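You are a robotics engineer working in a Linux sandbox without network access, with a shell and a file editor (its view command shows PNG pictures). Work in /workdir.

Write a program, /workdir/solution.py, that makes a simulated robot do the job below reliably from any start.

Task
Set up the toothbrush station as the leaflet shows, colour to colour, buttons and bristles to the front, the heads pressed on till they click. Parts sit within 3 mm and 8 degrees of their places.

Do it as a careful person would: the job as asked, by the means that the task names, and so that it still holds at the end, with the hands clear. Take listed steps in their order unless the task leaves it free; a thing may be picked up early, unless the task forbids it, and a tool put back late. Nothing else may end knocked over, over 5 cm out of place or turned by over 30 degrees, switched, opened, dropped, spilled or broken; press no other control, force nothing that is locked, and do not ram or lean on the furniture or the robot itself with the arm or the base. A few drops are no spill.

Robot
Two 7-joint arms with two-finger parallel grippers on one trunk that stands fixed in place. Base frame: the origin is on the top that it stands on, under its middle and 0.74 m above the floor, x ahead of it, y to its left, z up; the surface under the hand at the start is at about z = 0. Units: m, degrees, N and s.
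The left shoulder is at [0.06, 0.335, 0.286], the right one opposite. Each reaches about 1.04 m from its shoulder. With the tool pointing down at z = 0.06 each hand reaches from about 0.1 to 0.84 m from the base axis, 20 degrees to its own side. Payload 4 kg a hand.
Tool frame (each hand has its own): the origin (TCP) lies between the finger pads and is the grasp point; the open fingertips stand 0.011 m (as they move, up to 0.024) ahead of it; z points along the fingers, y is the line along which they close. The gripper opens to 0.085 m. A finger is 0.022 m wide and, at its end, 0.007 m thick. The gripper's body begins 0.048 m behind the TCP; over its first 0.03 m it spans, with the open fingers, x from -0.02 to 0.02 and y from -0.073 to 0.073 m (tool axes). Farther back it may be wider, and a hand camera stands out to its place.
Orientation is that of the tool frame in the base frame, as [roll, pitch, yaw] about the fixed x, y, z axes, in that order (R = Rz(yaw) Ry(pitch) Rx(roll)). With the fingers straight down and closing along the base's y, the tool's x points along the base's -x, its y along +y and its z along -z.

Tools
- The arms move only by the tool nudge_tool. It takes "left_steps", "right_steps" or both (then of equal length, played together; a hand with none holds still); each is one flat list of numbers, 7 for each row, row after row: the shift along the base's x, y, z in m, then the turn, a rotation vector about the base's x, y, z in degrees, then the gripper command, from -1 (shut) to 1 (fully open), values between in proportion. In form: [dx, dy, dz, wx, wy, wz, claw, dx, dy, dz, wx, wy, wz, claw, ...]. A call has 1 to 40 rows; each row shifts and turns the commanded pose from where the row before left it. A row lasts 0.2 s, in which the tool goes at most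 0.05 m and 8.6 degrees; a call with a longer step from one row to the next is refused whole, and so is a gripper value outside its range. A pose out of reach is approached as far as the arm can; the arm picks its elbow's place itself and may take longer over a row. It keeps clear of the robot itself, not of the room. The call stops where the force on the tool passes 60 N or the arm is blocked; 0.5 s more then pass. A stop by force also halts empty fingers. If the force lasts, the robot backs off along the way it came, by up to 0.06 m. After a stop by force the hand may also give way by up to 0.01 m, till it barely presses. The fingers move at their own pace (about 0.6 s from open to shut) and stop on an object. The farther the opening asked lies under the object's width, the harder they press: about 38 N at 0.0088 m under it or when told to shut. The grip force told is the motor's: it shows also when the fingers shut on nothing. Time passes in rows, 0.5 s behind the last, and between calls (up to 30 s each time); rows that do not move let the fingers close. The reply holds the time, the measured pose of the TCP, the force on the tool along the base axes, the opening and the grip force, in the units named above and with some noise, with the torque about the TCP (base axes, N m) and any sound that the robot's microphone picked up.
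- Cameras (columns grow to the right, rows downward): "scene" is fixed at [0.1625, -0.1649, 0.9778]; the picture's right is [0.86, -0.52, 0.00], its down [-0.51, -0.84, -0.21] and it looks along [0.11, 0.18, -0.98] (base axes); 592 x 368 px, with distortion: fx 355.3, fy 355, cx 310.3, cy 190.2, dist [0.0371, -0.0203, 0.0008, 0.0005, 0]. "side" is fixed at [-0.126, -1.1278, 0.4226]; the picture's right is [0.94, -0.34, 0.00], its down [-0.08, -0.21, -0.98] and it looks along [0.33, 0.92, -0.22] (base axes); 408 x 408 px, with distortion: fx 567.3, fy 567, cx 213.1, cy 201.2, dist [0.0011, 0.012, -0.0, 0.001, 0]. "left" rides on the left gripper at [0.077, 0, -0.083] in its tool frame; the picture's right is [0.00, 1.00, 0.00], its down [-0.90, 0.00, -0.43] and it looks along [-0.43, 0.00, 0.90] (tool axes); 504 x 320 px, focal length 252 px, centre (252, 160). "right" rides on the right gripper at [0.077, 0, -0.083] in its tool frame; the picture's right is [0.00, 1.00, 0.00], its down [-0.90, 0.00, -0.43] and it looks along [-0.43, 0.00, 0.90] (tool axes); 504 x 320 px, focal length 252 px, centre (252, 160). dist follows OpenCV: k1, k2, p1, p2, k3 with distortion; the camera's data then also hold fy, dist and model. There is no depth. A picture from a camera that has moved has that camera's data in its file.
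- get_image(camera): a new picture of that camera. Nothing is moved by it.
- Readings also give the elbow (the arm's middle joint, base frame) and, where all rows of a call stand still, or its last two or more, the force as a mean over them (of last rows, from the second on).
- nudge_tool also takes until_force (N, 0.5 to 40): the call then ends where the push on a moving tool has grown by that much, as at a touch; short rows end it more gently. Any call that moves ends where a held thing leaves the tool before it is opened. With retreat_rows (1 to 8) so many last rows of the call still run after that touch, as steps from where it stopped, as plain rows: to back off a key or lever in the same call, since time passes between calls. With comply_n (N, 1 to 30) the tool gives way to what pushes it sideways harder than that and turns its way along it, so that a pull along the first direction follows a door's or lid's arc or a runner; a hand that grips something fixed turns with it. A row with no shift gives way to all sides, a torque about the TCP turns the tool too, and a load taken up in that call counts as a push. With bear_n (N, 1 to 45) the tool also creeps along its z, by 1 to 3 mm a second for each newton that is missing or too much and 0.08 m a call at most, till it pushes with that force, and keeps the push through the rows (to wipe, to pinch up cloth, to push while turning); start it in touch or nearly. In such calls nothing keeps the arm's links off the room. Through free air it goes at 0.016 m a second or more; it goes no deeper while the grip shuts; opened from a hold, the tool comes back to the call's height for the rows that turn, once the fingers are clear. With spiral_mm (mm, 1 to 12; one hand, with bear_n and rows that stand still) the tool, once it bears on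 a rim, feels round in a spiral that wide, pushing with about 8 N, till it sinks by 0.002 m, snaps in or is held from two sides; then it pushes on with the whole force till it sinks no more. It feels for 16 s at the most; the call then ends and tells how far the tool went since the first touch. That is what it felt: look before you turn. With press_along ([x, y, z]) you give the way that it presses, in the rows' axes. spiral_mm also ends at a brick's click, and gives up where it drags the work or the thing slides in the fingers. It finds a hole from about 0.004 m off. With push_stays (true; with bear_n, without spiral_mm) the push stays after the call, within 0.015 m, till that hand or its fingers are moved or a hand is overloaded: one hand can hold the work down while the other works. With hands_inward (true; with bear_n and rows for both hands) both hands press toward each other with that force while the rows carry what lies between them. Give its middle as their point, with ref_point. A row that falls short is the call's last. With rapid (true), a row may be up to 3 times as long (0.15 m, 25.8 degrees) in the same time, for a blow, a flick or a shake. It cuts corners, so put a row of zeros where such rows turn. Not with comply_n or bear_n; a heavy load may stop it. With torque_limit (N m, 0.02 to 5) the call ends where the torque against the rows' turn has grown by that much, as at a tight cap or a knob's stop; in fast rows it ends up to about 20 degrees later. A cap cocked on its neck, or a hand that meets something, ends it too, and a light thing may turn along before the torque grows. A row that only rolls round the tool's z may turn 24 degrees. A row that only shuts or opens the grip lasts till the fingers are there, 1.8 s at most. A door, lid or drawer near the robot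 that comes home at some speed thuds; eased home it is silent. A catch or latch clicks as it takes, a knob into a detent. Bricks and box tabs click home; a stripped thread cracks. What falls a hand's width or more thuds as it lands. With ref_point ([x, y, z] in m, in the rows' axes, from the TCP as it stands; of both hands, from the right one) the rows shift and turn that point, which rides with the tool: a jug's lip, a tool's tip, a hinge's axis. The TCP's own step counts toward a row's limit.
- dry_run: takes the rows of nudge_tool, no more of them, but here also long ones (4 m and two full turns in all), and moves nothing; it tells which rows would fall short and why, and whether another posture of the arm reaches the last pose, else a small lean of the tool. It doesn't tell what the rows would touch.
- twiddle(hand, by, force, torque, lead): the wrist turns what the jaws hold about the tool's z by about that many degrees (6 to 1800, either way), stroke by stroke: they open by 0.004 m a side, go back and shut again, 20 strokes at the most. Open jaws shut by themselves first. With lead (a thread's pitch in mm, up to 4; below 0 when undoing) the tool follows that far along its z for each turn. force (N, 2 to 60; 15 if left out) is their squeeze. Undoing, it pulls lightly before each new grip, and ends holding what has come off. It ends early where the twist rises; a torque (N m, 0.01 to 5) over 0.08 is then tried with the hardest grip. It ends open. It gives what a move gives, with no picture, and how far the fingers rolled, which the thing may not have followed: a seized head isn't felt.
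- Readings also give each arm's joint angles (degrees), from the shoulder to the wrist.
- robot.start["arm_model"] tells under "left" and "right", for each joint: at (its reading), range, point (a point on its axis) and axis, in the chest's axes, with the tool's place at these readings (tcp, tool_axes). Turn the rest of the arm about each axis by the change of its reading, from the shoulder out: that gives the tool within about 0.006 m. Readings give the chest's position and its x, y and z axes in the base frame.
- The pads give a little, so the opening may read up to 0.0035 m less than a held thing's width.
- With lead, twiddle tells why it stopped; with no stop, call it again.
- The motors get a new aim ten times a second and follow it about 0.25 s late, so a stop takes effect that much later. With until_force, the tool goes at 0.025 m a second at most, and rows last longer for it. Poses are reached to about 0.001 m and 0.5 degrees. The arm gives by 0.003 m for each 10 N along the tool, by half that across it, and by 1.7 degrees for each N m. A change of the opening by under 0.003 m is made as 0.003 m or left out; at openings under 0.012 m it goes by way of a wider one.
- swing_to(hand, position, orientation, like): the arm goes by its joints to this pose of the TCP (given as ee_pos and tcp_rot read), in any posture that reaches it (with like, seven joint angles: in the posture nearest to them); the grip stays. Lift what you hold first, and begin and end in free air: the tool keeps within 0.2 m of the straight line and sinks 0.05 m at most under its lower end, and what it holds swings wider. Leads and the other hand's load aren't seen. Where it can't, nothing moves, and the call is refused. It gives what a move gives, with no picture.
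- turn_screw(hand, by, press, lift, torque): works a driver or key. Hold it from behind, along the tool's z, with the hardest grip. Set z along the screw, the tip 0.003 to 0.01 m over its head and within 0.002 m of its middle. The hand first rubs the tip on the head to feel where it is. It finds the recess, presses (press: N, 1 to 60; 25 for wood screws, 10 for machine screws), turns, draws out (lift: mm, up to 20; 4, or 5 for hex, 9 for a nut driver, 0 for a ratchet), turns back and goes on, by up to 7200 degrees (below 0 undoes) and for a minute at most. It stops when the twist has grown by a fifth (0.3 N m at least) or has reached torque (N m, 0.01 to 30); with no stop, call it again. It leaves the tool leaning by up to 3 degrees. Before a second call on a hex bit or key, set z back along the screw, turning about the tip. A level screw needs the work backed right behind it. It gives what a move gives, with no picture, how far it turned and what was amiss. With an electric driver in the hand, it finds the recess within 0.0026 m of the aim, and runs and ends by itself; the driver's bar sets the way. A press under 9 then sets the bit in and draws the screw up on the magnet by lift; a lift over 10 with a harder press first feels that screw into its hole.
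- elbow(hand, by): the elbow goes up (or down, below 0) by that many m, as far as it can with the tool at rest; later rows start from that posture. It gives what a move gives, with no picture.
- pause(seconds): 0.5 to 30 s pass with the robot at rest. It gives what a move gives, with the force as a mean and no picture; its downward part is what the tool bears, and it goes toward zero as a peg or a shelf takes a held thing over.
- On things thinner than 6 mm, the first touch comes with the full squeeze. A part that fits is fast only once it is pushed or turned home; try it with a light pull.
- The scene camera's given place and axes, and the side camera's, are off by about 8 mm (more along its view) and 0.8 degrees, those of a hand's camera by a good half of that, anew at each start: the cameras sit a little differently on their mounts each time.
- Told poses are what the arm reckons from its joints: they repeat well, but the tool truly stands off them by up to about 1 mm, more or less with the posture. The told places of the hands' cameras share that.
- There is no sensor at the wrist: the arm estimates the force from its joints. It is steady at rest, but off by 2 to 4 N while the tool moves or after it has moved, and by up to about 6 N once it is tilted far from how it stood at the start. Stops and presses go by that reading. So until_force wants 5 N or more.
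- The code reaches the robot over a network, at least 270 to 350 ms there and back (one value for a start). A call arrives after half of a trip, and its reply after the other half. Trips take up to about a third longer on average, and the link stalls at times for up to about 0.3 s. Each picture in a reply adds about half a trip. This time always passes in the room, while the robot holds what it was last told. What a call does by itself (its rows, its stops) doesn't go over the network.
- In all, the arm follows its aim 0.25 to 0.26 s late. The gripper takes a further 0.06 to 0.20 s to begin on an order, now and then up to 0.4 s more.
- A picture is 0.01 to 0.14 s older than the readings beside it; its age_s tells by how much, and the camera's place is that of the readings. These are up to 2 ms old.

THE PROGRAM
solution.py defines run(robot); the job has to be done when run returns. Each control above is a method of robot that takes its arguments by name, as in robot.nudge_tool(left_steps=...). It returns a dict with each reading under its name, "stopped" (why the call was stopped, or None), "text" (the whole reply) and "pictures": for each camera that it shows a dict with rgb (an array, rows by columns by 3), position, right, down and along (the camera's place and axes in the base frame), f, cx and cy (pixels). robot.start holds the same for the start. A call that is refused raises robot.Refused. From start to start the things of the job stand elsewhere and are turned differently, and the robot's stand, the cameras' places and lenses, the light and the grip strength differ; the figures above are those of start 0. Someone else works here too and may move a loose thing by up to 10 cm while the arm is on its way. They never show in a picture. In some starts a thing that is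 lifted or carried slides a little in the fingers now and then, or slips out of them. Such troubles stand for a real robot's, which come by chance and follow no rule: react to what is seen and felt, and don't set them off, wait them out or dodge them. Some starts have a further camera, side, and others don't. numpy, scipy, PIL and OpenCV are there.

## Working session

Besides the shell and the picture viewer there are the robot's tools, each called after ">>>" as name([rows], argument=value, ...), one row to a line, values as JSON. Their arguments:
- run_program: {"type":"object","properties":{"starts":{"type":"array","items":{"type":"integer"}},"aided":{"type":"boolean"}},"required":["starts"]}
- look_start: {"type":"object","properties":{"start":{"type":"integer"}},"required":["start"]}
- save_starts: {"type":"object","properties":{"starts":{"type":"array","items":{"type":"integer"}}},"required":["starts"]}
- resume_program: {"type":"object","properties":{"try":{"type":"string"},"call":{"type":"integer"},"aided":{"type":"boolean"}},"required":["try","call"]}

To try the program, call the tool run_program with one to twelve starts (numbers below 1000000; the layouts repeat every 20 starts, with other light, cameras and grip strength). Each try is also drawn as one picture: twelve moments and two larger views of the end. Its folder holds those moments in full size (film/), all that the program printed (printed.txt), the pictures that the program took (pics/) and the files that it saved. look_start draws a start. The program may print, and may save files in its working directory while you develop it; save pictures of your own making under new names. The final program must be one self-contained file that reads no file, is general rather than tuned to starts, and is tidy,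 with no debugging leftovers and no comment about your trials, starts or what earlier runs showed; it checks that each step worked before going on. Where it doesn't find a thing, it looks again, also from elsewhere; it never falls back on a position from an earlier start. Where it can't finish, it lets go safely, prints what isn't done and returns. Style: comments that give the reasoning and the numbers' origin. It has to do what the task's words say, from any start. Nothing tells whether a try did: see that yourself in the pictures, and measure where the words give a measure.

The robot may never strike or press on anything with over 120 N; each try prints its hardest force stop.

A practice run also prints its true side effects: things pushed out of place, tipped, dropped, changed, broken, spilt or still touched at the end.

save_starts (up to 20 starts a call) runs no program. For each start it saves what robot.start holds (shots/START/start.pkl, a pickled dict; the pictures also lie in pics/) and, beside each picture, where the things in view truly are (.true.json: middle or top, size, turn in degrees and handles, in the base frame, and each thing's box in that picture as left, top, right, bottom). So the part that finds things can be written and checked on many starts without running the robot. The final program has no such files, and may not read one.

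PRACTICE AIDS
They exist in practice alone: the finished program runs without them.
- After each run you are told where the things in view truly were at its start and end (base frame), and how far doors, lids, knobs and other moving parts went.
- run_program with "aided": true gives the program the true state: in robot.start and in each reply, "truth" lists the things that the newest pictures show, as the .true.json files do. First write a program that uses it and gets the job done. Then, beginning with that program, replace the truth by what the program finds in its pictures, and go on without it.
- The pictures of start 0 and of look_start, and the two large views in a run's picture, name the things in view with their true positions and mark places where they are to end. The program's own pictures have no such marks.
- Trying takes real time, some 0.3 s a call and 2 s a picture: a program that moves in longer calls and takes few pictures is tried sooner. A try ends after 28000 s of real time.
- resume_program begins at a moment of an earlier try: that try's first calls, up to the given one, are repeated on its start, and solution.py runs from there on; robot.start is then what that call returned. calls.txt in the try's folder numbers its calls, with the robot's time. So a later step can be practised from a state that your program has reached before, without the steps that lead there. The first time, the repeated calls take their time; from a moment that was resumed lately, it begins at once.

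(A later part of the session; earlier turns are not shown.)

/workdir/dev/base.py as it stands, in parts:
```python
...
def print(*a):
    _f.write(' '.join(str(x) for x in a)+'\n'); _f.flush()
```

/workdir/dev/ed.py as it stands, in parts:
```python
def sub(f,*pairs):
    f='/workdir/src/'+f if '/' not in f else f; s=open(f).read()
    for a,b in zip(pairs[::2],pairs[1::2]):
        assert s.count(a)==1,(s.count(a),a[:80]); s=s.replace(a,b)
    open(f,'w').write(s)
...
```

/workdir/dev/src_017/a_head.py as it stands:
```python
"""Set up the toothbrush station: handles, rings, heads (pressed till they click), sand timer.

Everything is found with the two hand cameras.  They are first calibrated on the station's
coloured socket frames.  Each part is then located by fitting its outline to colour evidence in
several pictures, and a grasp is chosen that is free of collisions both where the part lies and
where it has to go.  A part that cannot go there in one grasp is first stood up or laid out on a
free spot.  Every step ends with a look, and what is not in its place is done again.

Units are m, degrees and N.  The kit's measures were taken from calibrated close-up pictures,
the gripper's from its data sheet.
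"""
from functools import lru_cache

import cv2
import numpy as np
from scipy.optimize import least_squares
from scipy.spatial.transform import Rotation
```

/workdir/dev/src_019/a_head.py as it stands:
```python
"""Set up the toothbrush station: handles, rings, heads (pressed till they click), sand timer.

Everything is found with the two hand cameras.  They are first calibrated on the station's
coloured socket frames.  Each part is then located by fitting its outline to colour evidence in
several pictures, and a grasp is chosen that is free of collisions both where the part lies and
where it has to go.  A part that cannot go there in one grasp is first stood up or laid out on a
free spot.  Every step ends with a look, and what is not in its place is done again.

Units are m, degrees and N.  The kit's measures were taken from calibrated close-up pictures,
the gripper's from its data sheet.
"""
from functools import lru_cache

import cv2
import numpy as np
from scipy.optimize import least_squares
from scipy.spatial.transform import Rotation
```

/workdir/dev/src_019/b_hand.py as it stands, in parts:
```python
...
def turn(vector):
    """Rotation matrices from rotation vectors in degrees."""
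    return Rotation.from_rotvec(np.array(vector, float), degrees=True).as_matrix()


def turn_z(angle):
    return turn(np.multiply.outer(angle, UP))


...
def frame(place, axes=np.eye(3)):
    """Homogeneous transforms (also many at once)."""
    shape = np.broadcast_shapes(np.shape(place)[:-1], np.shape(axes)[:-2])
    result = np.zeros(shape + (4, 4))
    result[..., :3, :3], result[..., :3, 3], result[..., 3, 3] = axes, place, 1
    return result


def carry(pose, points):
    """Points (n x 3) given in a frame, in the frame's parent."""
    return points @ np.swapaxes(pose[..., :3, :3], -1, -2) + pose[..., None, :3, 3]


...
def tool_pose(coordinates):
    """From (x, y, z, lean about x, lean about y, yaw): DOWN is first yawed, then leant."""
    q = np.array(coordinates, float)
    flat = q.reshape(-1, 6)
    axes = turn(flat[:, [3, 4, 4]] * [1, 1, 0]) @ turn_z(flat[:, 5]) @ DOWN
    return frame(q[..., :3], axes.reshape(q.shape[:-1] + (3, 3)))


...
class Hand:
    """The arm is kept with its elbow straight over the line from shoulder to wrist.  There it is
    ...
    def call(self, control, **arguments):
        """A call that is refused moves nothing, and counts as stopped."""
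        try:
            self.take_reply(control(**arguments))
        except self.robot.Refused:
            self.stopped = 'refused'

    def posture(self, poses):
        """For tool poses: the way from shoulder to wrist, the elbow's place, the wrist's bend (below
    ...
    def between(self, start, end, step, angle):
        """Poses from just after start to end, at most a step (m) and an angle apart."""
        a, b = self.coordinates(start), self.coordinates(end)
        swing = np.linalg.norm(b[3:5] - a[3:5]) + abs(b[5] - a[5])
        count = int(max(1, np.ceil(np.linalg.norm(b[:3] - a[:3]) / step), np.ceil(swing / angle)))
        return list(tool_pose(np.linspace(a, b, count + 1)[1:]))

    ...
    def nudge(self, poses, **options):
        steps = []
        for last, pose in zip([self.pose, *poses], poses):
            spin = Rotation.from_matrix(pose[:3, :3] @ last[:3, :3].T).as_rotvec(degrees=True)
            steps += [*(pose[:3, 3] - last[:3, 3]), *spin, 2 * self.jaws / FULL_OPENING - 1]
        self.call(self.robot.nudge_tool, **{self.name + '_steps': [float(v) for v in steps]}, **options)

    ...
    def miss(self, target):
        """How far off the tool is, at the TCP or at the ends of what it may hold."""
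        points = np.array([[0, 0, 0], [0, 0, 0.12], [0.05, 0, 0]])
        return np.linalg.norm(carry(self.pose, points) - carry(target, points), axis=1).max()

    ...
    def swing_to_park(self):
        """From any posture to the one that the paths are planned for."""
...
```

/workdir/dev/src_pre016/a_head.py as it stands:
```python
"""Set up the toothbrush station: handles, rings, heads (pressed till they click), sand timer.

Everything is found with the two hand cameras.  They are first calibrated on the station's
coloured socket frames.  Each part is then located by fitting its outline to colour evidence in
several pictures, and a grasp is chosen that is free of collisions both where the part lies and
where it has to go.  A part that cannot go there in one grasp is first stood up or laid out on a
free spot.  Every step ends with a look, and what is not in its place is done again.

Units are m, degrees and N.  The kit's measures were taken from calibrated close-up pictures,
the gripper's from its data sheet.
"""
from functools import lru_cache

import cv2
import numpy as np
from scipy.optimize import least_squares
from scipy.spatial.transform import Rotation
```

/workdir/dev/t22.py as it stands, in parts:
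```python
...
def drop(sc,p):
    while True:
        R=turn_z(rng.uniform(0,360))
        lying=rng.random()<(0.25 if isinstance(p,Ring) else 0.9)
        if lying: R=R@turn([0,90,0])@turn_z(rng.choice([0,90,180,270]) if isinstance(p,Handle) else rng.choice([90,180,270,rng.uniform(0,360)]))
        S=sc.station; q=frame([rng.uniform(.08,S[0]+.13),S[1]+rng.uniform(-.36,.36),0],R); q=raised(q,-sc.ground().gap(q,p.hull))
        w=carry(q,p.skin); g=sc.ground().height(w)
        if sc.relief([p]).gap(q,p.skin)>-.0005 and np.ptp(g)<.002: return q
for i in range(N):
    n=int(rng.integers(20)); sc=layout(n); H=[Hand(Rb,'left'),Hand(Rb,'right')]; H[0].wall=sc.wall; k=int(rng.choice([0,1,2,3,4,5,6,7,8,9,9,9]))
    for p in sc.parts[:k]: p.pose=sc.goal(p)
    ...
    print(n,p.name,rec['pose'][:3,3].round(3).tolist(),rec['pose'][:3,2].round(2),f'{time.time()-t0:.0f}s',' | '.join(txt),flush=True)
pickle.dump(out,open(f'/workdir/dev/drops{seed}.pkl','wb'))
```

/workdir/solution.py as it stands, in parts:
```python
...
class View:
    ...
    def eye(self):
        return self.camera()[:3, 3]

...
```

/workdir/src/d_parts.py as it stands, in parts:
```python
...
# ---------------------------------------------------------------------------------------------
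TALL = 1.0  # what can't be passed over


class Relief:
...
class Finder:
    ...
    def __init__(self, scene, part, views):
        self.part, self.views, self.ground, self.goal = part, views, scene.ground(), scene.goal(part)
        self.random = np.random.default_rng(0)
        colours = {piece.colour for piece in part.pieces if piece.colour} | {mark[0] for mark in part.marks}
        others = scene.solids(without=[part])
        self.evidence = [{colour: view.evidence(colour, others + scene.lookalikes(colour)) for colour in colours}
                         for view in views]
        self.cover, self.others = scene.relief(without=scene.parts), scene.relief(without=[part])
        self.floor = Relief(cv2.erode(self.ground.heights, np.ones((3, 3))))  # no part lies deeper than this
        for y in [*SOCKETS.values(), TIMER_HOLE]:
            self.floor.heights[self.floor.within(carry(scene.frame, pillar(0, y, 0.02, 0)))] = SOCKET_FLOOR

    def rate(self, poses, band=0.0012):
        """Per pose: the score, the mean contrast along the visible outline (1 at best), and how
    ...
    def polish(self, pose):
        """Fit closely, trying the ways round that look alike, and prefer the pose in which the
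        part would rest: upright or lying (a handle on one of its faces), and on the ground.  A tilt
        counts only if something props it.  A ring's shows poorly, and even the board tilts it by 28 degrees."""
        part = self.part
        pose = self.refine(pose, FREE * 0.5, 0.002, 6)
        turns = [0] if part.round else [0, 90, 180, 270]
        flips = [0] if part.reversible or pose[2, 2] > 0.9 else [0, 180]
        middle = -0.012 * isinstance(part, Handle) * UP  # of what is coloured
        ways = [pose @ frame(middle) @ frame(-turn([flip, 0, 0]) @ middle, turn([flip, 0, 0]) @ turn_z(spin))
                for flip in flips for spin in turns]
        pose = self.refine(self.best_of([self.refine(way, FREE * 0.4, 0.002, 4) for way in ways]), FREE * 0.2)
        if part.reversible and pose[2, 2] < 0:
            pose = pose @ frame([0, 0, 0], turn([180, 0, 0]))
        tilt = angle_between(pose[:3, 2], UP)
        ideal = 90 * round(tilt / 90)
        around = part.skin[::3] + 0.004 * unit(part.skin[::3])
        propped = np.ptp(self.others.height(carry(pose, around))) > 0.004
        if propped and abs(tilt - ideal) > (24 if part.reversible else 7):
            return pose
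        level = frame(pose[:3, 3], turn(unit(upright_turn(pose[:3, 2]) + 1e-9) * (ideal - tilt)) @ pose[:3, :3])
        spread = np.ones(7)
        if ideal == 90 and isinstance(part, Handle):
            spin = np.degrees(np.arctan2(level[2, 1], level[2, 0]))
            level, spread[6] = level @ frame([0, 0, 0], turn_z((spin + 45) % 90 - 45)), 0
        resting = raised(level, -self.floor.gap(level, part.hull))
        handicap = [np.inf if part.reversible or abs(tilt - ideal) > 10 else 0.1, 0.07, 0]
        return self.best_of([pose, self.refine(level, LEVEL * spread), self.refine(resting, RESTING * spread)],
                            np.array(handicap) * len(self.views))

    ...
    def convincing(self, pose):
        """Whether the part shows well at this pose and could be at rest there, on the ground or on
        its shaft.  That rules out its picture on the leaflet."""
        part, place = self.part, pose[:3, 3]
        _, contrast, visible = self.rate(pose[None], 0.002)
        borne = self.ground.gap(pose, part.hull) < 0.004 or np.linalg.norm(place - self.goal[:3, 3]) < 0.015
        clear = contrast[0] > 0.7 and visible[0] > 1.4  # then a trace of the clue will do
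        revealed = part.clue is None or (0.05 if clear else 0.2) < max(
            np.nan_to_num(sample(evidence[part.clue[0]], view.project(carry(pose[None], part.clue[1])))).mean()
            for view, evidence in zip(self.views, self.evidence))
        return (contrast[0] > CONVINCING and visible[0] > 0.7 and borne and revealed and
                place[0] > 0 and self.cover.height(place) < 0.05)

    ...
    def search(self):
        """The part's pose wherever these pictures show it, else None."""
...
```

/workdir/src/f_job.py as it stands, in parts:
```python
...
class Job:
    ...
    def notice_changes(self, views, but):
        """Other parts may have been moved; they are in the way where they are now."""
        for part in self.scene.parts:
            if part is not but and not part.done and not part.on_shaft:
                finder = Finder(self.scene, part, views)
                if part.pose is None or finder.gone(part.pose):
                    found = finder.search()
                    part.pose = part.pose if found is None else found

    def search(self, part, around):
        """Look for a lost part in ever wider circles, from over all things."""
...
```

```bash
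cd /workdir; cat > /tmp/e5.py <<'EOF'
exec(open('/workdir/dev/ed.py').read())
sub('d_parts.py',
"""        counts only if something props it.  A ring's shows poorly, and even the board tilts it by 28 degrees.\"\"\"""",
"""        counts only if something props it; a ring's shows poorly, so it has to fit much better.\"\"\"""",
"""        if propped and abs(tilt - ideal) > (24 if part.reversible else 7):
            return pose
""","",
"""        handicap = [np.inf if part.reversible or abs(tilt - ideal) > 10 else 0.1, 0.07, 0]
""","""        handicap = [np.inf if abs(tilt - ideal) > 10 and not propped else 0.2 if part.reversible else 0.1, 0.07, 0]
""",
"np.ones((3, 3))))  # no part","np.ones((5, 5))))  # no part",
"place[0] > 0 and","place[0] > TABLE_BACK and",
"""TALL = 1.0  # what can't be passed over
""","""TALL = 1.0  # what can't be passed over
TABLE_BACK = -0.1  # x of the table's edge behind the robot
""")
sub('f_job.py',
"""                    found = finder.search()
                    part.pose = part.pose if found is None else found
""","""                    found = finder.search()
                    if found is not None and finder.rate(found[None])[2][0] > 1.3:  # it shows in both
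                        part.pose = found
""")
EOF
python3 /tmp/e5.py; python3 dev/mont.py 2 1.0 runs/019_start46/pics/000_scene.png runs/019_start46/pics/000_side.png $(ls runs/019_start46/film/*scene*.png 2>/dev/null | tail -1) $(ls runs/019_start46/pics/*_right.png | sed -n '44p'); ls runs/019_start46/film | tail -4; sed 's/rng.uniform(.08,S\[0\]+.13)/rng.uniform(-.07,.09)/; s/S\[1\]+rng.uniform(-.36,.36)/rng.uniform(-.45,.42)/; s/drops{seed}/back{seed}/; s/\[0,1,2,3,4,5,6,7,8,9,9,9\]/[3,4,9,9]/' dev/t22.py > dev/t31.py; dev/p2.sh t31.py 25 | awk '{$1="";print}' | sed 's/\] \[[^]]*\]/]/' | cut -c1-140
```

```text
08_953s.png
09_1120s.png
10_1313s.png
11_1503s.png
 sand timer [0.076, 0.078, 0.012] 7s r0* 16/276>16/276 c0.3 | r0* 38/272>55/315 c0.9 | l0 15/105>15/45 c0.3
 sand timer [0.061, -0.448, 0.038] 1s r0 30/91>30/90 c0.9
 sand timer [0.017, -0.189, 0.012] 9s l1* 21/85>21/85 c1.3 | l0* 38/87>55/45 c0.9 | r0 20/120>20/105 c0.3
 orange ring [0.034, 0.085, 0.004] 0s r0 25/210>25/210 c1.1
 orange ring [0.04, 0.116, 0.004] 0s r0 20/179>20/180 c0.8
 sand timer [0.056, -0.242, 0.012] 2s l1* 30/224>30/224 c1.1 NOROUTE2 | r0 33/228>60/135 c1.3
 pink ring [0.057, -0.249, 0.009] 0s r0 42/296>50/315 c2.6
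 sand timer [-0.022, 0.135, 0.012] 3s l0* 21/73>21/43 c0.7 | l0 55/41>35/45 c2.2
 sand timer [0.015, 0.234, 0.012] 0s l0 40/-14>50/-15 c1.3
 orange ring [-0.052, 0.184, 0.004] 0s l0 20/31>20/30 c0.9
 sand timer [0.007, -0.248, 0.012] 2s r1* 27/354>27/324 c1.5 | r0 46/145>45/300 c1.2
 pink ring [0.001, 0.36, 0.004] 0s l0 40/336>40/270 c2.5 NOROUTE2
 pink ring [-0.065, 0.176, 0.004] 0s l0 20/24>20/30 c0.7
 pink ring [-0.059, 0.282, 0.004] 1s l0 30/20>30/-30 c1.2
 pink ring [0.085, 0.039, 0.004] 0s r0 15/214>15/210 c1.0
 orange ring [-0.024, 0.06, 0.009] 0s NONE
 sand timer [0.061, 0.095, 0.012] 3s l1* 17/202>17/232 c0.8 | l0 40/51>50/-0 c1.4
 sand timer [-0.047, -0.096, 0.012] 0s r0 40/379>50/315 c1.1
 sand timer [-0.068, -0.132, 0.012] 1s r0* 18/295>18/295 c0.6 | r2 33/292>60/90 c2.4
 orange ring [-0.021, -0.215, 0.004] 0s r0 25/307>25/300 c1.1
 sand timer [-0.019, -0.291, 0.012] 0s r0 40/363>50/330 c1.1
 orange ring [0.078, 0.201, 0.004] 0s r0 20/135>20/135 c0.7
 sand timer [-0.043, -0.106, 0.012] 1s r1* 15/449>15/359 c1.1 | r0 40/179>50/315 c0.9
 sand timer [0.054, 0.401, 0.012] 0s NONE
 sand timer [-0.042, -0.112, 0.012] 1s l0 60/-14>30/45 c2.5
 sand timer [-0.002, 0.27, 0.012] 2s l1* 33/-22>33/8 c1.6 NOROUTE1 NOROUTE2 | r0 35/372>55/135 c1.3
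 orange ring [-0.017, 0.236, 0.009] 1s l0 40/18>50/30 c1.0
 orange ring [-0.028, 0.203, 0.009] 1s l0 40/-19>50/30 c0.8
 orange ring [0.084, 0.181, 0.004] 1s r0 10/175>10/180 c0.8
 sand timer [0.077, -0.416, 0.012] 0s r0 38/220>55/135 c1.3
 sand timer [0.025, -0.224, 0.012] 0s l0 55/22>35/60 c2.1
 sand timer [0.061, 0.144, 0.012] 1s l0 40/4>50/225 c1.2
 sand timer [0.033, 0.176, 0.012] 1s r0 31/314>60/135 c0.8
 sand timer [0.024, -0.429, 0.012] 0s r0 37/170>55/135 c1.5 NOROUTE2
 orange ring [0.036, -0.236, 0.004] 1s r0 35/313>35/315 c1.5
 sand timer [-0.044, -0.124, 0.012] 2s r1* 23/257>23/257 c1.0 | l0 50/253>40/180 c2.2
 orange ring [-0.028, -0.084, 0.009] 2s r0* 21/431>21/341 c0.6 | l0 35/159>55/210 c1.2
 pink ring [0.046, 0.119, 0.004] 0s l0 15/138>15/135 c0.9
 sand timer [0.017, -0.279, 0.012] 0s NONE
 pink ring [0.052, 0.157, 0.009] 5s r0* 16/272>16/212 c0.4 | l0* 45/32>45/30 c1.4 | r0 10/210>10/210 c0.5
 pink ring [-0.025, -0.177, 0.009] 2s r0* 15/312>15/282 c0.7 | r0 40/282>50/300 c0.8
 sand timer [0.051, 0.069, 0.012] 0s r0 40/350>50/135 c2.3
 sand timer [-0.036, -0.335, 0.012] 0s r0 38/175>55/135 c1.3 NOROUTE2
 orange ring [-0.023, 0.287, 0.004] 1s l0 35/32>35/30 c1.5 NOROUTE2
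 pink ring [0.065, -0.111, 0.009] 3s l0* 9/84>9/24 c0.5 | l0 36/27>55/45 c0.7
 sand timer [-0.007, 0.369, 0.012] 0s l0 45/45>45/-0 c1.9 NOROUTE1 NOROUTE2
 pink ring [-0.012, 0.108, 0.004] 1s r0 25/191>25/195 c1.1
 orange ring [0.085, -0.202, 0.009] 0s r0 40/181>50/150 c1.8
 sand timer [-0.067, -0.186, 0.038] 1s r0 20/345>20/105 c0.4
 sand timer [0.031, -0.134, 0.012] 1s r1* 25/97>25/127 c1.4 | r0 40/304>50/315 c1.0
```

View /workdir/dev/m.png

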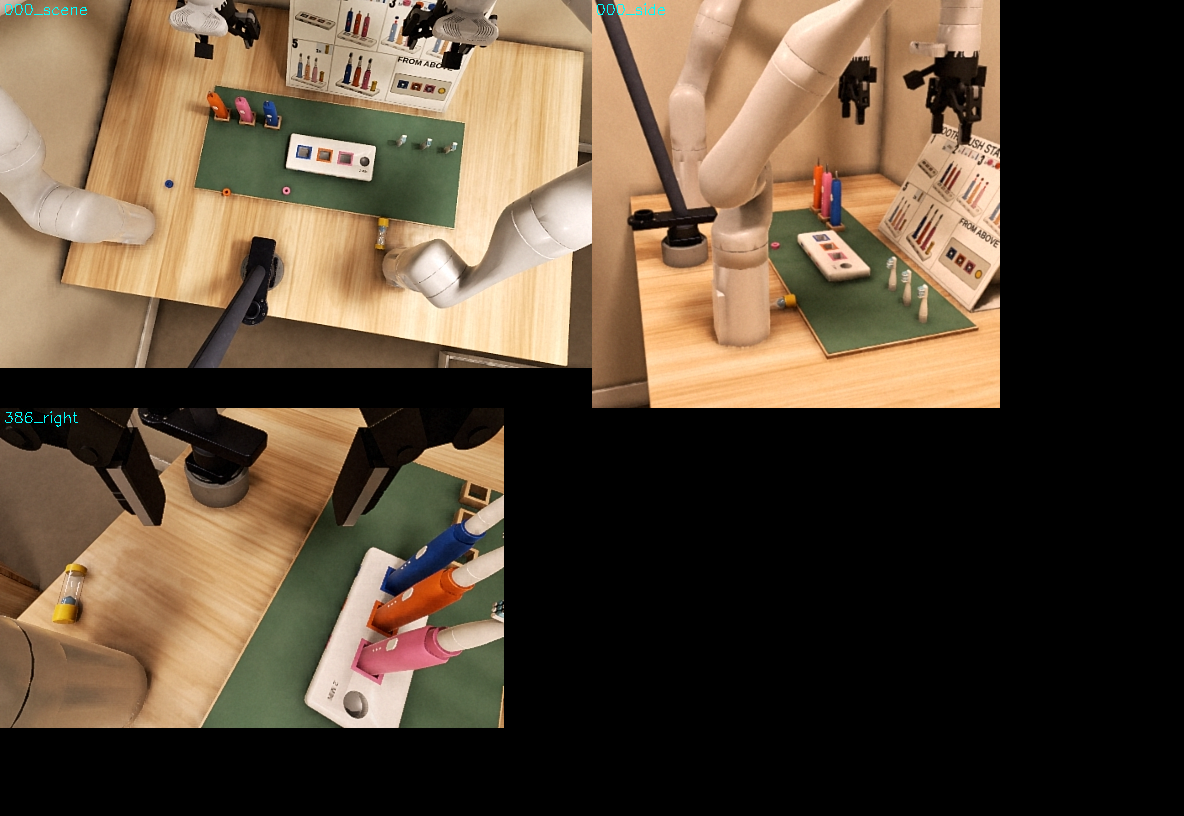

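```bash
cd /workdir; cat > dev/mkprobe2.py <<'EOF'
src=open('/workdir/src/a_head.py').read()+open('/workdir/src/b_hand.py').read()+'''
def fk(m,q):
    T=np.eye(4); P=[];A=[]
    for p,a,d in zip(np.array(m['point']),np.array(m['axis']),q-np.array(m['at'])):
        a=a/np.linalg.norm(a); P.append(carry(T,p[None])[0]); A.append(T[:3,:3]@a); R=turn(a*d); T=T@frame(p-R@p,R)
    T=T@frame(m['tcp'],np.array(m['tool_axes']).T); T[2,3]+=.2857; P=np.array(P)+[0,0,.2857]; A=np.array(A)
    return T,np.r_[np.cross(A,T[:3,3]-P).T,A.T],P
def run(robot):
    np.set_printoptions(suppress=True, precision=3, linewidth=200)
    h = Hand(robot, 'left'); h.wall = 5; S = {}; old = h.take_reply; m = robot.start['arm_model']['left']
    def tr(r): old(r); S['q'] = np.array(r['left_joint angles']); S['dt'] = r['clock'] - S.get('t', 0); S['t'] = r['clock']; S['txt'] = r['text']
    h.take_reply = tr
    def show(tag): print(f'{tag:12s}', S['q'].round(0), 'elbow', h.elbow, 'swing', (h.elbow - h.posture(h.pose)[1]), f"dt {S['dt']:.1f}", h.stopped or '')
    h.swing_to_park(); show('park')
    for x, y, z in ((.26, .21, .25), (.33, .33, .3), (.2, .15, .25)):
        print('---', x, y, z)
        h.nudge(h.between(h.pose, tool_pose([x, y, z, 0, 0, 150]), .04, 8)); show('there')
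        for d in (90, -90):
            h.nudge([h.pose @ frame([0, 0, 0], turn_z(a)) for a in np.linspace(0, d, 13)[1:]]); show(f'roll8 {d}')
            for k in range(2): h.call(robot.elbow, hand='left', by=0.1); show('elbow')
            if d > 0: print([l for l in S['txt'].splitlines() if ':' not in l or 'elbow' in l.lower()][:3])
        for d in (90, -90):
            h.nudge([h.pose @ frame([0, 0, 0], turn_z(a)) for a in np.linspace(0, d, 5)[1:]]); show(f'roll22 {d}')
        for k in range(2):
            q = S['q'].copy(); T0, _, P0 = fk(m, q); q0 = q.copy()
            for i in range(30):
                T, J, P = fk(m, q); n = np.linalg.svd(J)[2][-1]
                n *= np.sign(P[3][1] - fk(m, q + n)[2][3][1]); e = np.r_[T0[:3, 3] - T[:3, 3], Rotation.from_matrix(T0[:3, :3] @ T[:3, :3].T).as_rotvec()]
                q = q + 2 * n + np.degrees(np.linalg.pinv(J) @ e)
                if P[3][1] < P0[3][1] - .06: break
            dev = np.linalg.norm(fk(m, (q + q0) / 2)[0][:3, 3] - T0[:3, 3]); p0 = h.pose
            h.call(robot.swing_to, hand='left', position=h.pose[:3, 3].tolist(), orientation=Rotation.from_matrix(h.pose[:3, :3]).as_euler('xyz', degrees=True).tolist(), like=q.tolist())
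            show('swing'); print('   wanted', q.round(0), f'mid dev {dev:.3f} miss {h.miss(p0):.4f}')
        h.call(robot.elbow, hand='left', by=-0.02); show('down')
        h.call(robot.elbow, hand='left', by=0.1); show('elbow')
'''
open('/workdir/solution.py','w').write(src)
EOF
python3 dev/mkprobe2.py
```

```text
(no output)
```

>>> run_program(starts=[10], aided=true)

```text
start 10: the program ran to its end; ended at 93 s after 41 calls; force stops 0; side effects: none; picture: runs/020_start10/film.png
truly, at the start (base frame, m): blue brush handle middle [0.37, 0.24, 0.084], turned -90.0 degrees; blue brush ring middle [0.156, 0.217, 0.005], turned 86.0 degrees; orange brush handle middle [0.37, 0.37, 0.084], turned -90.0 degrees; orange brush ring middle [0.162, 0.291, 0.009], turned -87.0 degrees; pink brush handle middle [0.37, 0.305, 0.084], turned -90.0 degrees; pink brush ring middle [0.157, 0.39, 0.005], turned -62.0 degrees; sand timer middle [0.244, -0.301, 0.012], turned 1.0 degrees; sonic brush head middle [0.362, -0.085, 0.044], turned -90.0 degrees; sonic brush head middle [0.362, -0.145, 0.044], turned -90.0 degrees; sonic brush head middle [0.362, -0.205, 0.044], turned -90.0 degrees; toothbrush leaflet middle [0.579, -0.021, 0.133], turned -89.0 degrees; toothbrush station middle [0.3, 0.08, 0.021], turned -90.0 degrees; green work board middle [0.31, 0.08, 0.012], turned -90.0 degrees
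truly, at the end (base frame, m): blue brush handle middle [0.37, 0.24, 0.084], turned -90.0 degrees; blue brush ring middle [0.156, 0.217, 0.005], turned 86.0 degrees; orange brush handle middle [0.37, 0.37, 0.084], turned -90.0 degrees; orange brush ring middle [0.162, 0.291, 0.009], turned -87.0 degrees; pink brush handle middle [0.37, 0.305, 0.084], turned -90.0 degrees; pink brush ring middle [0.157, 0.39, 0.005], turned -62.0 degrees; sand timer middle [0.244, -0.301, 0.012], turned 1.0 degrees; sonic brush head middle [0.362, -0.085, 0.044], turned -90.0 degrees; sonic brush head middle [0.362, -0.145, 0.044], turned -90.0 degrees; sonic brush head middle [0.362, -0.205, 0.044], turned -90.0 degrees; toothbrush leaflet middle [0.579, -0.021, 0.133], turned -89.0 degrees; toothbrush station middle [0.3, 0.08, 0.021], turned -90.0 degrees; green work board middle [0.31, 0.08, 0.012], turned -90.0 degrees
 0.705] swing [-0.001  0.005 -0.001] dt 2.4 
roll22 -90   [-14.  -4. -13. 111.  -0.  73.  31.] elbow [0.032 0.329 0.706] swing [-0.    -0.007 -0.   ] dt 2.5 
swing        [-54.  -4. -49. 110.  -3.  73.  36.] elbow [0.032 0.305 0.705] swing [-0.    -0.031 -0.001] dt 2.7 
   wanted [-58.  -5. -53. 110.  -4.  73.  36.] mid dev 0.002 miss 0.0003
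swing        [-81. -10. -68. 110.  -9.  74.  46.] elbow [0.039 0.254 0.699] swing [ 0.007 -0.082 -0.007] dt 2.3 
   wanted [-86. -12. -70. 110. -12.  75.  49.] mid dev 0.005 miss 0.0007
down         [-93. -18. -70. 110. -17.  77.  57.] elbow [0.057 0.194 0.684] swing [ 0.025 -0.142 -0.022] dt 1.6 
elbow        [-82. -10. -69. 110. -10.  74.  46.] elbow [0.039 0.253 0.699] swing [ 0.008 -0.083 -0.007] dt 1.6 
--- 0.2 0.15 0.25
there        [-54. -41. -58. 123. -34.  83.  38.] elbow [-0.109  0.108  0.601] swing [-0.142 -0.263 -0.104] dt 2.2 
roll8 90     [-28. -17. -61. 123. -16.  66.  95.] elbow [-0.055  0.278  0.687] swing [-0.088 -0.092 -0.018] dt 3.4 
elbow        [  3.  -8. -42. 123.  -6.  63.  78.] elbow [-0.002  0.341  0.702] swing [-0.035 -0.029 -0.002] dt 2.2 
elbow        [  3.  -8. -42. 123.  -6.  63.  78.] elbow [-0.003  0.341  0.702] swing [-0.036 -0.03  -0.003] dt 1.2 
['left_elbow: [-0.0029, 0.3409, 0.7019]', 'right_elbow: [0.3011, -0.2919, 0.6291]']
roll8 -90    [-12. -10. -53. 123. -10.  64.  -6.] elbow [-0.021  0.32   0.699] swing [-0.054 -0.05  -0.006] dt 3.3 
elbow        [ 28.  -7. -20. 124.  -3.  63. -17.] elbow [0.018 0.359 0.704] swing [-0.015 -0.011 -0.001] dt 2.5 
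elbow        [ 28.  -7. -21. 124.  -3.  63. -17.] elbow [0.018 0.359 0.704] swing [-0.015 -0.011 -0.001] dt 1.1 
roll22 90    [ 90.  -9.  34. 125.   6.  63.  61.] elbow [0.067 0.395 0.702] swing [ 0.034  0.025 -0.003] dt 2.3 
roll22 -90   [ 30.  -7. -18. 124.  -3.  63. -17.] elbow [0.019 0.36  0.704] swing [-0.013 -0.011 -0.001] dt 2.3 
swing        [-12. -10. -52. 123. -10.  64.  -6.] elbow [-0.021  0.322  0.699] swing [-0.053 -0.049 -0.006] dt 2.9 
   wanted [-15. -11. -54. 123. -10.  64.  -4.] mid dev 0.004 miss 0.0006
swing        [-32. -19. -62. 123. -18.  68.   9.] elbow [-0.064  0.262  0.682] swing [-0.096 -0.109 -0.022] dt 1.9 
   wanted [-34. -20. -62. 123. -19.  68.  11.] mid dev 0.003 miss 0.0003
down         [-40. -25. -63. 123. -24.  71.  18.] elbow [-0.085  0.219  0.665] swing [-0.117 -0.152 -0.04 ] dt 1.5 
elbow        [ -8. -10. -49. 123.  -9.  64.  -7.] elbow [-0.016  0.327  0.7  ] swing [-0.048 -0.044 -0.005] dt 2.3
```

```bash
cd /workdir && wc -l src/*.py && cat dev/mk.sh && cat src/a_head.py src/b_hand.py
```

```text
   18 src/a_head.py
  307 src/b_hand.py
  194 src/c_view.py
  453 src/d_parts.py
  244 src/e_plan.py
  411 src/f_job.py
 1627 total
#!/bin/bash
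# mk.sh [python dict]: dev build; mk.sh final: final build
cd /workdir
python3 - "$1" <<'P'
import glob,sys
s='\n\n'.join(open(f).read().rstrip('\n')+'\n' for f in sorted(glob.glob('src/[a-z]_*.py')))
if sys.argv[1]!='final': s+=open('dev/dbg.py').read().replace('#CFG#','CFG = '+(sys.argv[1] or '{}'))
open('solution.py','w').write(s); compile(s,'solution.py','exec')
P
"""Set up the toothbrush station: handles, rings, heads (pressed till they click), sand timer.

Everything is found with the two hand cameras.  They are first calibrated on the station's
coloured socket frames.  Each part is then located by fitting its outline to colour evidence in
several pictures, and a grasp is chosen that is free of collisions both where the part lies and
where it has to go.  A part that cannot go there in one grasp is first stood up or laid out on a
free spot.  Every step ends with a look, and what is not in its place is done again.

Units are m, degrees and N.  The kit's measures were taken from calibrated close-up pictures,
the gripper's from its data sheet.
"""
from functools import lru_cache

import cv2
import numpy as np
from scipy.optimize import least_squares
from scipy.spatial.transform import Rotation

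# ---------------------------------------------------------------------------------------------
# Poses
# ---------------------------------------------------------------------------------------------
UP = np.array([0.0, 0.0, 1.0])
DOWN = np.diag([-1.0, 1.0, -1.0])  # fingers down, closing along y, camera on the robot's side


def turn(vector):
    """Rotation matrices from rotation vectors in degrees."""
    return Rotation.from_rotvec(np.array(vector, float), degrees=True).as_matrix()


def turn_z(angle):
    return turn(np.multiply.outer(angle, UP))


def unit(vectors):
    return vectors / np.linalg.norm(vectors, axis=-1, keepdims=True)


def angle_between(a, b):
    return np.degrees(np.arccos(np.clip(np.sum(a * b, axis=-1), -1, 1)))


def upright_turn(axis):
    """Rotation vector of the shortest turn that takes the vertical to this axis."""
    return unit(np.cross(UP, axis) + [1e-9, 0, 0]) * angle_between(axis, UP)[..., None]


def frame(place, axes=np.eye(3)):
    """Homogeneous transforms (also many at once)."""
    shape = np.broadcast_shapes(np.shape(place)[:-1], np.shape(axes)[:-2])
    result = np.zeros(shape + (4, 4))
    result[..., :3, :3], result[..., :3, 3], result[..., 3, 3] = axes, place, 1
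    return result


def carry(pose, points):
    """Points (n x 3) given in a frame, in the frame's parent."""
    return points @ np.swapaxes(pose[..., :3, :3], -1, -2) + pose[..., None, :3, 3]


def raised(pose, height):
    return frame(np.multiply.outer(height, UP)) @ pose


def tool_pose(coordinates):
    """From (x, y, z, lean about x, lean about y, yaw): DOWN is first yawed, then leant."""
    q = np.array(coordinates, float)
    flat = q.reshape(-1, 6)
    axes = turn(flat[:, [3, 4, 4]] * [1, 1, 0]) @ turn_z(flat[:, 5]) @ DOWN
    return frame(q[..., :3], axes.reshape(q.shape[:-1] + (3, 3)))


def lean_of(poses):
    return angle_between(poses[..., :3, 2], -UP)


def combinations(*values):
    return [grid.ravel() for grid in np.meshgrid(*[np.array(v, float) for v in values], indexing='ij')]


def ramp(value, low, high):
    return np.clip((value - low) / (high - low), 0, 1)


# ---------------------------------------------------------------------------------------------
# The gripper (tool frame)
# ---------------------------------------------------------------------------------------------
FULL_OPENING = 0.085
PAD_HALF_WIDTH, PAD_LENGTH = 0.011, 0.0375
CAMERA_PLACE = np.array([0.077, 0.0, -0.083])
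CAMERA_ALONG = np.array([-0.43, 0.0, 0.90])
WRIST_BACK, UPPER_ARM, FOREARM = 0.31, 0.421, 0.314  # from the arm model
FOOT_ZONE = 0.06  # the robot keeps its gripper this far from the axis of an arm's foot, but for near the table


def fingertip(opening):
    """How far the fingertips stand ahead of the TCP: they swing on 57.5 mm links."""
    return np.sqrt(0.0575 ** 2 - (opening / 2 - 0.0057) ** 2) - 0.033


def box_corners(x, y, z):
    return np.array([[a, b, c] for a in x for b in y for c in z], float)


def finger_blocks(opening):
    """Both fingers as convex blocks, each a pair of rectangles (x range, y range, z)."""
    inner, tip = opening / 2, fingertip(opening)
    pad, link = (-PAD_HALF_WIDTH, PAD_HALF_WIDTH), (-0.0195, 0.0195)
    blocks = [
        [(pad, (inner, inner + 0.007), tip), (pad, (inner, inner + 0.013), tip - 0.006)],
        [(pad, (inner, inner + 0.013), tip - 0.006), (pad, (inner, inner + 0.014), tip - 0.034)],
        [((-0.0135, 0.0135), (inner + 0.002, inner + 0.016), tip - 0.034),
         ((-0.0135, 0.0135), (inner + 0.002, inner + 0.030), tip - 0.051)],
        [((-0.0135, 0.0135), (inner + 0.015, inner + 0.030), tip - 0.051),
         ((-0.0135, 0.0135), (0.040, 0.073), -0.076)],
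        [(link, (inner + 0.002, inner + 0.014), tip - 0.038), (link, (0.006, 0.020), -0.075)],
    ]
    return blocks + [[(x, (-y[1], -y[0]), z) for x, y, z in block] for block in blocks]


def spaced(low, high, spacing):
    return np.linspace(low, high, int(np.ceil(np.max(np.abs(np.subtract(high, low))) / spacing)) + 1)


def block_points(blocks, spacing):
    """Points on the surfaces of such blocks."""
    points = []
    for block in blocks:
        layers = spaced(*[np.r_[x, y, z] for x, y, z in block], spacing)
        for number, (x0, x1, y0, y1, z) in enumerate(layers):
            points += [(x, y, z) for x in spaced(x0, x1, spacing) for y in spaced(y0, y1, spacing)
                       if number in (0, len(layers) - 1) or x in (x0, x1) or y in (y0, y1)]
    return np.array(points)


@lru_cache(maxsize=None)
def finger_points(opening):
    return block_points(finger_blocks(opening), 0.007)


def body_points():
    boxes = [((-0.02, 0.02), (-0.042, 0.042), (-0.048, -0.078)),  # palm
             ((0.04, 0.10), (-0.02, 0.02), (-0.074, -0.112)),  # camera
             ((-0.062, -0.033), (-0.015, 0.015), (-0.08, -0.122)),  # cable plug
             ((0.03, 0.075), (-0.045, 0.045), (-0.17, -0.20))]  # wrist module
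    around = np.linspace(0, 2 * np.pi, 24, endpoint=False)
    tube = [(r * np.cos(a), r * np.sin(a), z) for a in around for r, z in
            [(0.03, -0.076)] + [(0.042 if z > -0.15 else 0.047, z) for z in spaced(-0.076, -0.36, 0.018)]]
    return np.vstack([block_points([[(x, y, z) for z in ends] for x, y, ends in boxes], 0.013), tube])


BODY_POINTS = body_points()


# ---------------------------------------------------------------------------------------------
# One arm with its gripper and camera
# ---------------------------------------------------------------------------------------------
class Hand:
    """The arm is kept with its elbow straight over the line from shoulder to wrist.  There it is
    clear of the wall, and its joints follow from the tool's pose alone."""

    def __init__(self, robot, name):
        self.robot, self.name = robot, name
        self.side = 1 if name == 'left' else -1
        self.shoulder = np.array([0.06, 0.335 * self.side, 0.286])
        self.park = tool_pose([0.36, 0.36 * self.side, 0.36, 0, 0, 180])  # last joint in mid-range
        self.mount = np.zeros(6)  # the camera's shift (m) and turn (rad) from its told place
        self.white = np.array([225.0, 215.0, 198.0])  # under warm room light, until it is measured
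        self.wall = 0.47  # y of the wall on the left: as near as it may be, until the station is found
        self.jaws = FULL_OPENING  # the opening that is asked for
        self.load = None  # points of the held part, in the tool frame
        self.clicked = False  # whether a click was heard since the last grasp
        self.take_reply(robot.start)

    def take_reply(self, reply):
        axes = Rotation.from_euler('xyz', reply[self.name + '_tcp_rot'], degrees=True).as_matrix()
        self.pose = frame(reply[self.name + '_ee_pos'], axes)
        self.opening = reply[self.name + '_opening']
        self.squeeze = reply[self.name + '_finger_force']
        self.elbow = np.array(reply[self.name + '_elbow'], float)
        self.stopped = reply.get('stopped')
        self.clicked |= any('heard' in line and ('snap' in line or 'click' in line)
                            for line in reply.get('text', '').splitlines())

    def call(self, control, **arguments):
        """A call that is refused moves nothing, and counts as stopped."""
        try:
            self.take_reply(control(**arguments))
        except self.robot.Refused:
            self.stopped = 'refused'

    def posture(self, poses):
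        """For tool poses: the way from shoulder to wrist, the elbow's place, the wrist's bend (below
        0 where it would fold the other way) and the last joint's angle."""
        along = poses[..., :3, 2]
        reach = poses[..., :3, 3] - WRIST_BACK * along - self.shoulder
        length = np.linalg.norm(reach, axis=-1, keepdims=True)
        line = reach / length
        across = unit(np.cross(line, UP))
        share = np.clip((FOREARM ** 2 + length ** 2 - UPPER_ARM ** 2) / (2 * FOREARM * length), -1, 1)
        forearm = line * share - np.cross(across, line) * np.sqrt(1 - share ** 2)
        hinge = np.cross(along, forearm)
        bend = angle_between(forearm, along) * np.sign(np.sum(hinge * across, axis=-1))
        twist = np.arctan2(-np.sum(hinge * poses[..., :3, 0], axis=-1), np.sum(hinge * poses[..., :3, 1], axis=-1))
        return reach, self.shoulder + reach - FOREARM * forearm, bend, np.degrees(twist)

    def strain(self, poses):
        """0 for an easy pose, up to 1 at the end of what the arm is asked for, more beyond that.  The
        elbow folds to a reach of 0.25 m, the wrist bends to 117 degrees, the last joint turns to 175.
        The links have to pass 0.1 m in front of the camera mast, which stands at the origin."""
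        reach, elbow, bend, twist = self.posture(poses)
        length = np.linalg.norm(reach, axis=-1)
        inmost = self.shoulder + reach / np.maximum(1, -reach[..., 1:2] / self.shoulder[1])  # up to the middle
        from_mast = np.maximum(inmost[..., 0], inmost[..., 1] * self.side)
        return np.max([np.zeros_like(length), (0.31 - length) / 0.04, (length - 0.66) / 0.05,
                       (25 - bend) / 15, (bend - 95) / 15, (abs(twist) - 120) / 40,
                       (elbow[..., 1] - self.wall + 0.16) / 0.075, (0.14 - from_mast) / 0.04], axis=0)

    def coordinates(self, pose):
        """The inverse of tool_pose.  Paths are straight in these, so the yaw is counted in the same
        turn as the last joint: then no path crosses that joint's end."""
        lean = upright_turn(-pose[..., :3, 2])
        level = turn(-lean) @ pose[..., :3, :3] @ DOWN
        reach, _, _, twist = self.posture(pose)
        about = 180 + np.degrees(np.arctan2(reach[..., 1], reach[..., 0])) + twist
        yaw = about + (np.degrees(np.arctan2(level[..., 1, 0], level[..., 0, 0])) - about + 180) % 360 - 180
        return np.concatenate([pose[..., :3, 3], lean[..., :2], yaw[..., None]], axis=-1)

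    def between(self, start, end, step, angle):
        """Poses from just after start to end, at most a step (m) and an angle apart."""
        a, b = self.coordinates(start), self.coordinates(end)
        swing = np.linalg.norm(b[3:5] - a[3:5]) + abs(b[5] - a[5])
        count = int(max(1, np.ceil(np.linalg.norm(b[:3] - a[:3]) / step), np.ceil(swing / angle)))
        return list(tool_pose(np.linspace(a, b, count + 1)[1:]))

    def over(self, pose, height):
        """The pose raised, and moved outward if the fingers or the load are in the zone round the foot."""
        points = np.vstack([finger_points(self.jaws)] + ([] if self.load is None else [self.load]))
        lack = FOOT_ZONE + 0.009 - np.linalg.norm((carry(pose, points) - self.shoulder)[:, :2], axis=1).min()
        return frame(max(0, lack) * unit((pose[:3, 3] - self.shoulder) * [1, 1, 0])) @ raised(pose, height)

    def nudge(self, poses, **options):
        steps = []
        for last, pose in zip([self.pose, *poses], poses):
            spin = Rotation.from_matrix(pose[:3, :3] @ last[:3, :3].T).as_rotvec(degrees=True)
            steps += [*(pose[:3, 3] - last[:3, 3]), *spin, 2 * self.jaws / FULL_OPENING - 1]
        self.call(self.robot.nudge_tool, **{self.name + '_steps': [float(v) for v in steps]}, **options)

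    def holding(self):
        """Empty fingers go on to the opening that was asked for."""
        return self.opening > self.jaws + 0.003 and self.squeeze > 5

    def move(self, *path, step=0.045):
        """Through free air; False if the arm fell short or lost its load.  As the tool turns, the elbow
        swings aside by up to 2 mm a degree.  The rows are split so that it can be put back in time."""
        step, angle = (step, 8.3) if self.load is None else (min(step, 0.02), 5)
        poses = []
        for start, end in zip([self.pose, *path], path):
            if not np.allclose(start, end, atol=0.0005):  # a still row keeps the corner from being cut
                poses += self.between(start, end, step, angle) + [end]
        while len(poses) > 1:
            ahead, before = np.array([self.pose, *poses[:-1]]), self.elbow[1]
            turned = np.cumsum(Rotation.from_matrix(ahead[1:, :3, :3] @ ahead[:-1, :3, :3].swapaxes(1, 2)).magnitude())
            elbows = self.posture(ahead)[1][:, 1]
            worst = np.maximum.accumulate(before + elbows[1:] - elbows[0] + 0.002 * np.degrees(turned))
            count = min(max(3, np.sum((worst < self.wall - 0.06) & (np.degrees(turned) < 130))), 40, len(poses) - 1)
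            self.nudge(poses[:count])
            poses = poses[count - 1:] if count < len(poses) - 1 else [poses[count - 1]]
            if self.stopped or self.miss(poses[0]) > 0.012 or (self.load is not None and not self.holding()):
                return False
            swing = self.elbow - self.posture(self.pose)[1]
            if np.linalg.norm(swing) > 0.14 or (swing[1] > 0.03 and self.elbow[1] > self.wall - 0.16):
                self.call(self.robot.elbow, hand=self.name, by=0.1)
            if self.elbow[1] > max(self.wall - 0.06, before + 0.002):  # 0.04 m from the wall it would touch
                return False
        return True

    def feel(self, target, force, step=0.002):
        """Toward the target until something pushes back with this force; True if it did.  A stop comes
        0.25 s late, so at 2 mm a row the push grows by another 8 N."""
        poses = self.between(self.pose, target, step, 4)
        for first in range(0, len(poses), 40):
            self.nudge(poses[first:first + 40], until_force=force)
            if self.stopped:
                return True
        return False

    def miss(self, target):
        """How far off the tool is, at the TCP or at the ends of what it may hold."""
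        points = np.array([[0, 0, 0], [0, 0, 0.12], [0.05, 0, 0]])
        return np.linalg.norm(carry(self.pose, points) - carry(target, points), axis=1).max()

    def trim(self, target, point=(0, 0, 0)):
        """Bring this point (tool frame) to where the target has it.  The joints' friction leaves 0.5 mm
        at random after every move, so only what is well over that is worth another try."""
        for tolerance in (0.0009, 0.0014, 0.0025):
            if np.linalg.norm((self.pose - target) @ np.r_[point, 1]) < tolerance:
                return True
            if tolerance < 0.002:
                self.nudge(self.between(self.pose, target, 0.01, 4))
        return False

    def set_jaws(self, opening):
        self.jaws = float(np.clip(opening, 0, FULL_OPENING))
        self.nudge([self.pose] * 2)

    def swing_to_park(self):
        """From any posture to the one that the paths are planned for."""
        self.nudge(self.between(self.pose, raised(self.pose, max(0, 0.36 - self.pose[2, 3])), 0.03, 8))
        angles = Rotation.from_matrix(self.park[:3, :3]).as_euler('xyz', degrees=True)
        self.call(self.robot.swing_to, hand=self.name, position=self.park[:3, 3].tolist(),
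                  orientation=angles.tolist(), like=[0, 10, 0, 80, 0, 90, 0])
        if self.stopped:
            self.move(self.park)

    def picture(self):
        return View(self, self.robot.get_image(camera=self.name)['pictures'][self.name])


def looking_at(point, distance, lean_x=0.0, lean_y=0.0, yaw=180.0):
    """The tool poses that have this point in the middle of the hand camera's picture."""
    distance, *angles = np.broadcast_arrays(distance, 0, 0, 0, lean_x, lean_y, yaw)
    offset = CAMERA_PLACE + np.multiply.outer(distance, CAMERA_ALONG)
    return frame(point) @ tool_pose(np.stack(angles, axis=-1)) @ frame(-offset)
```

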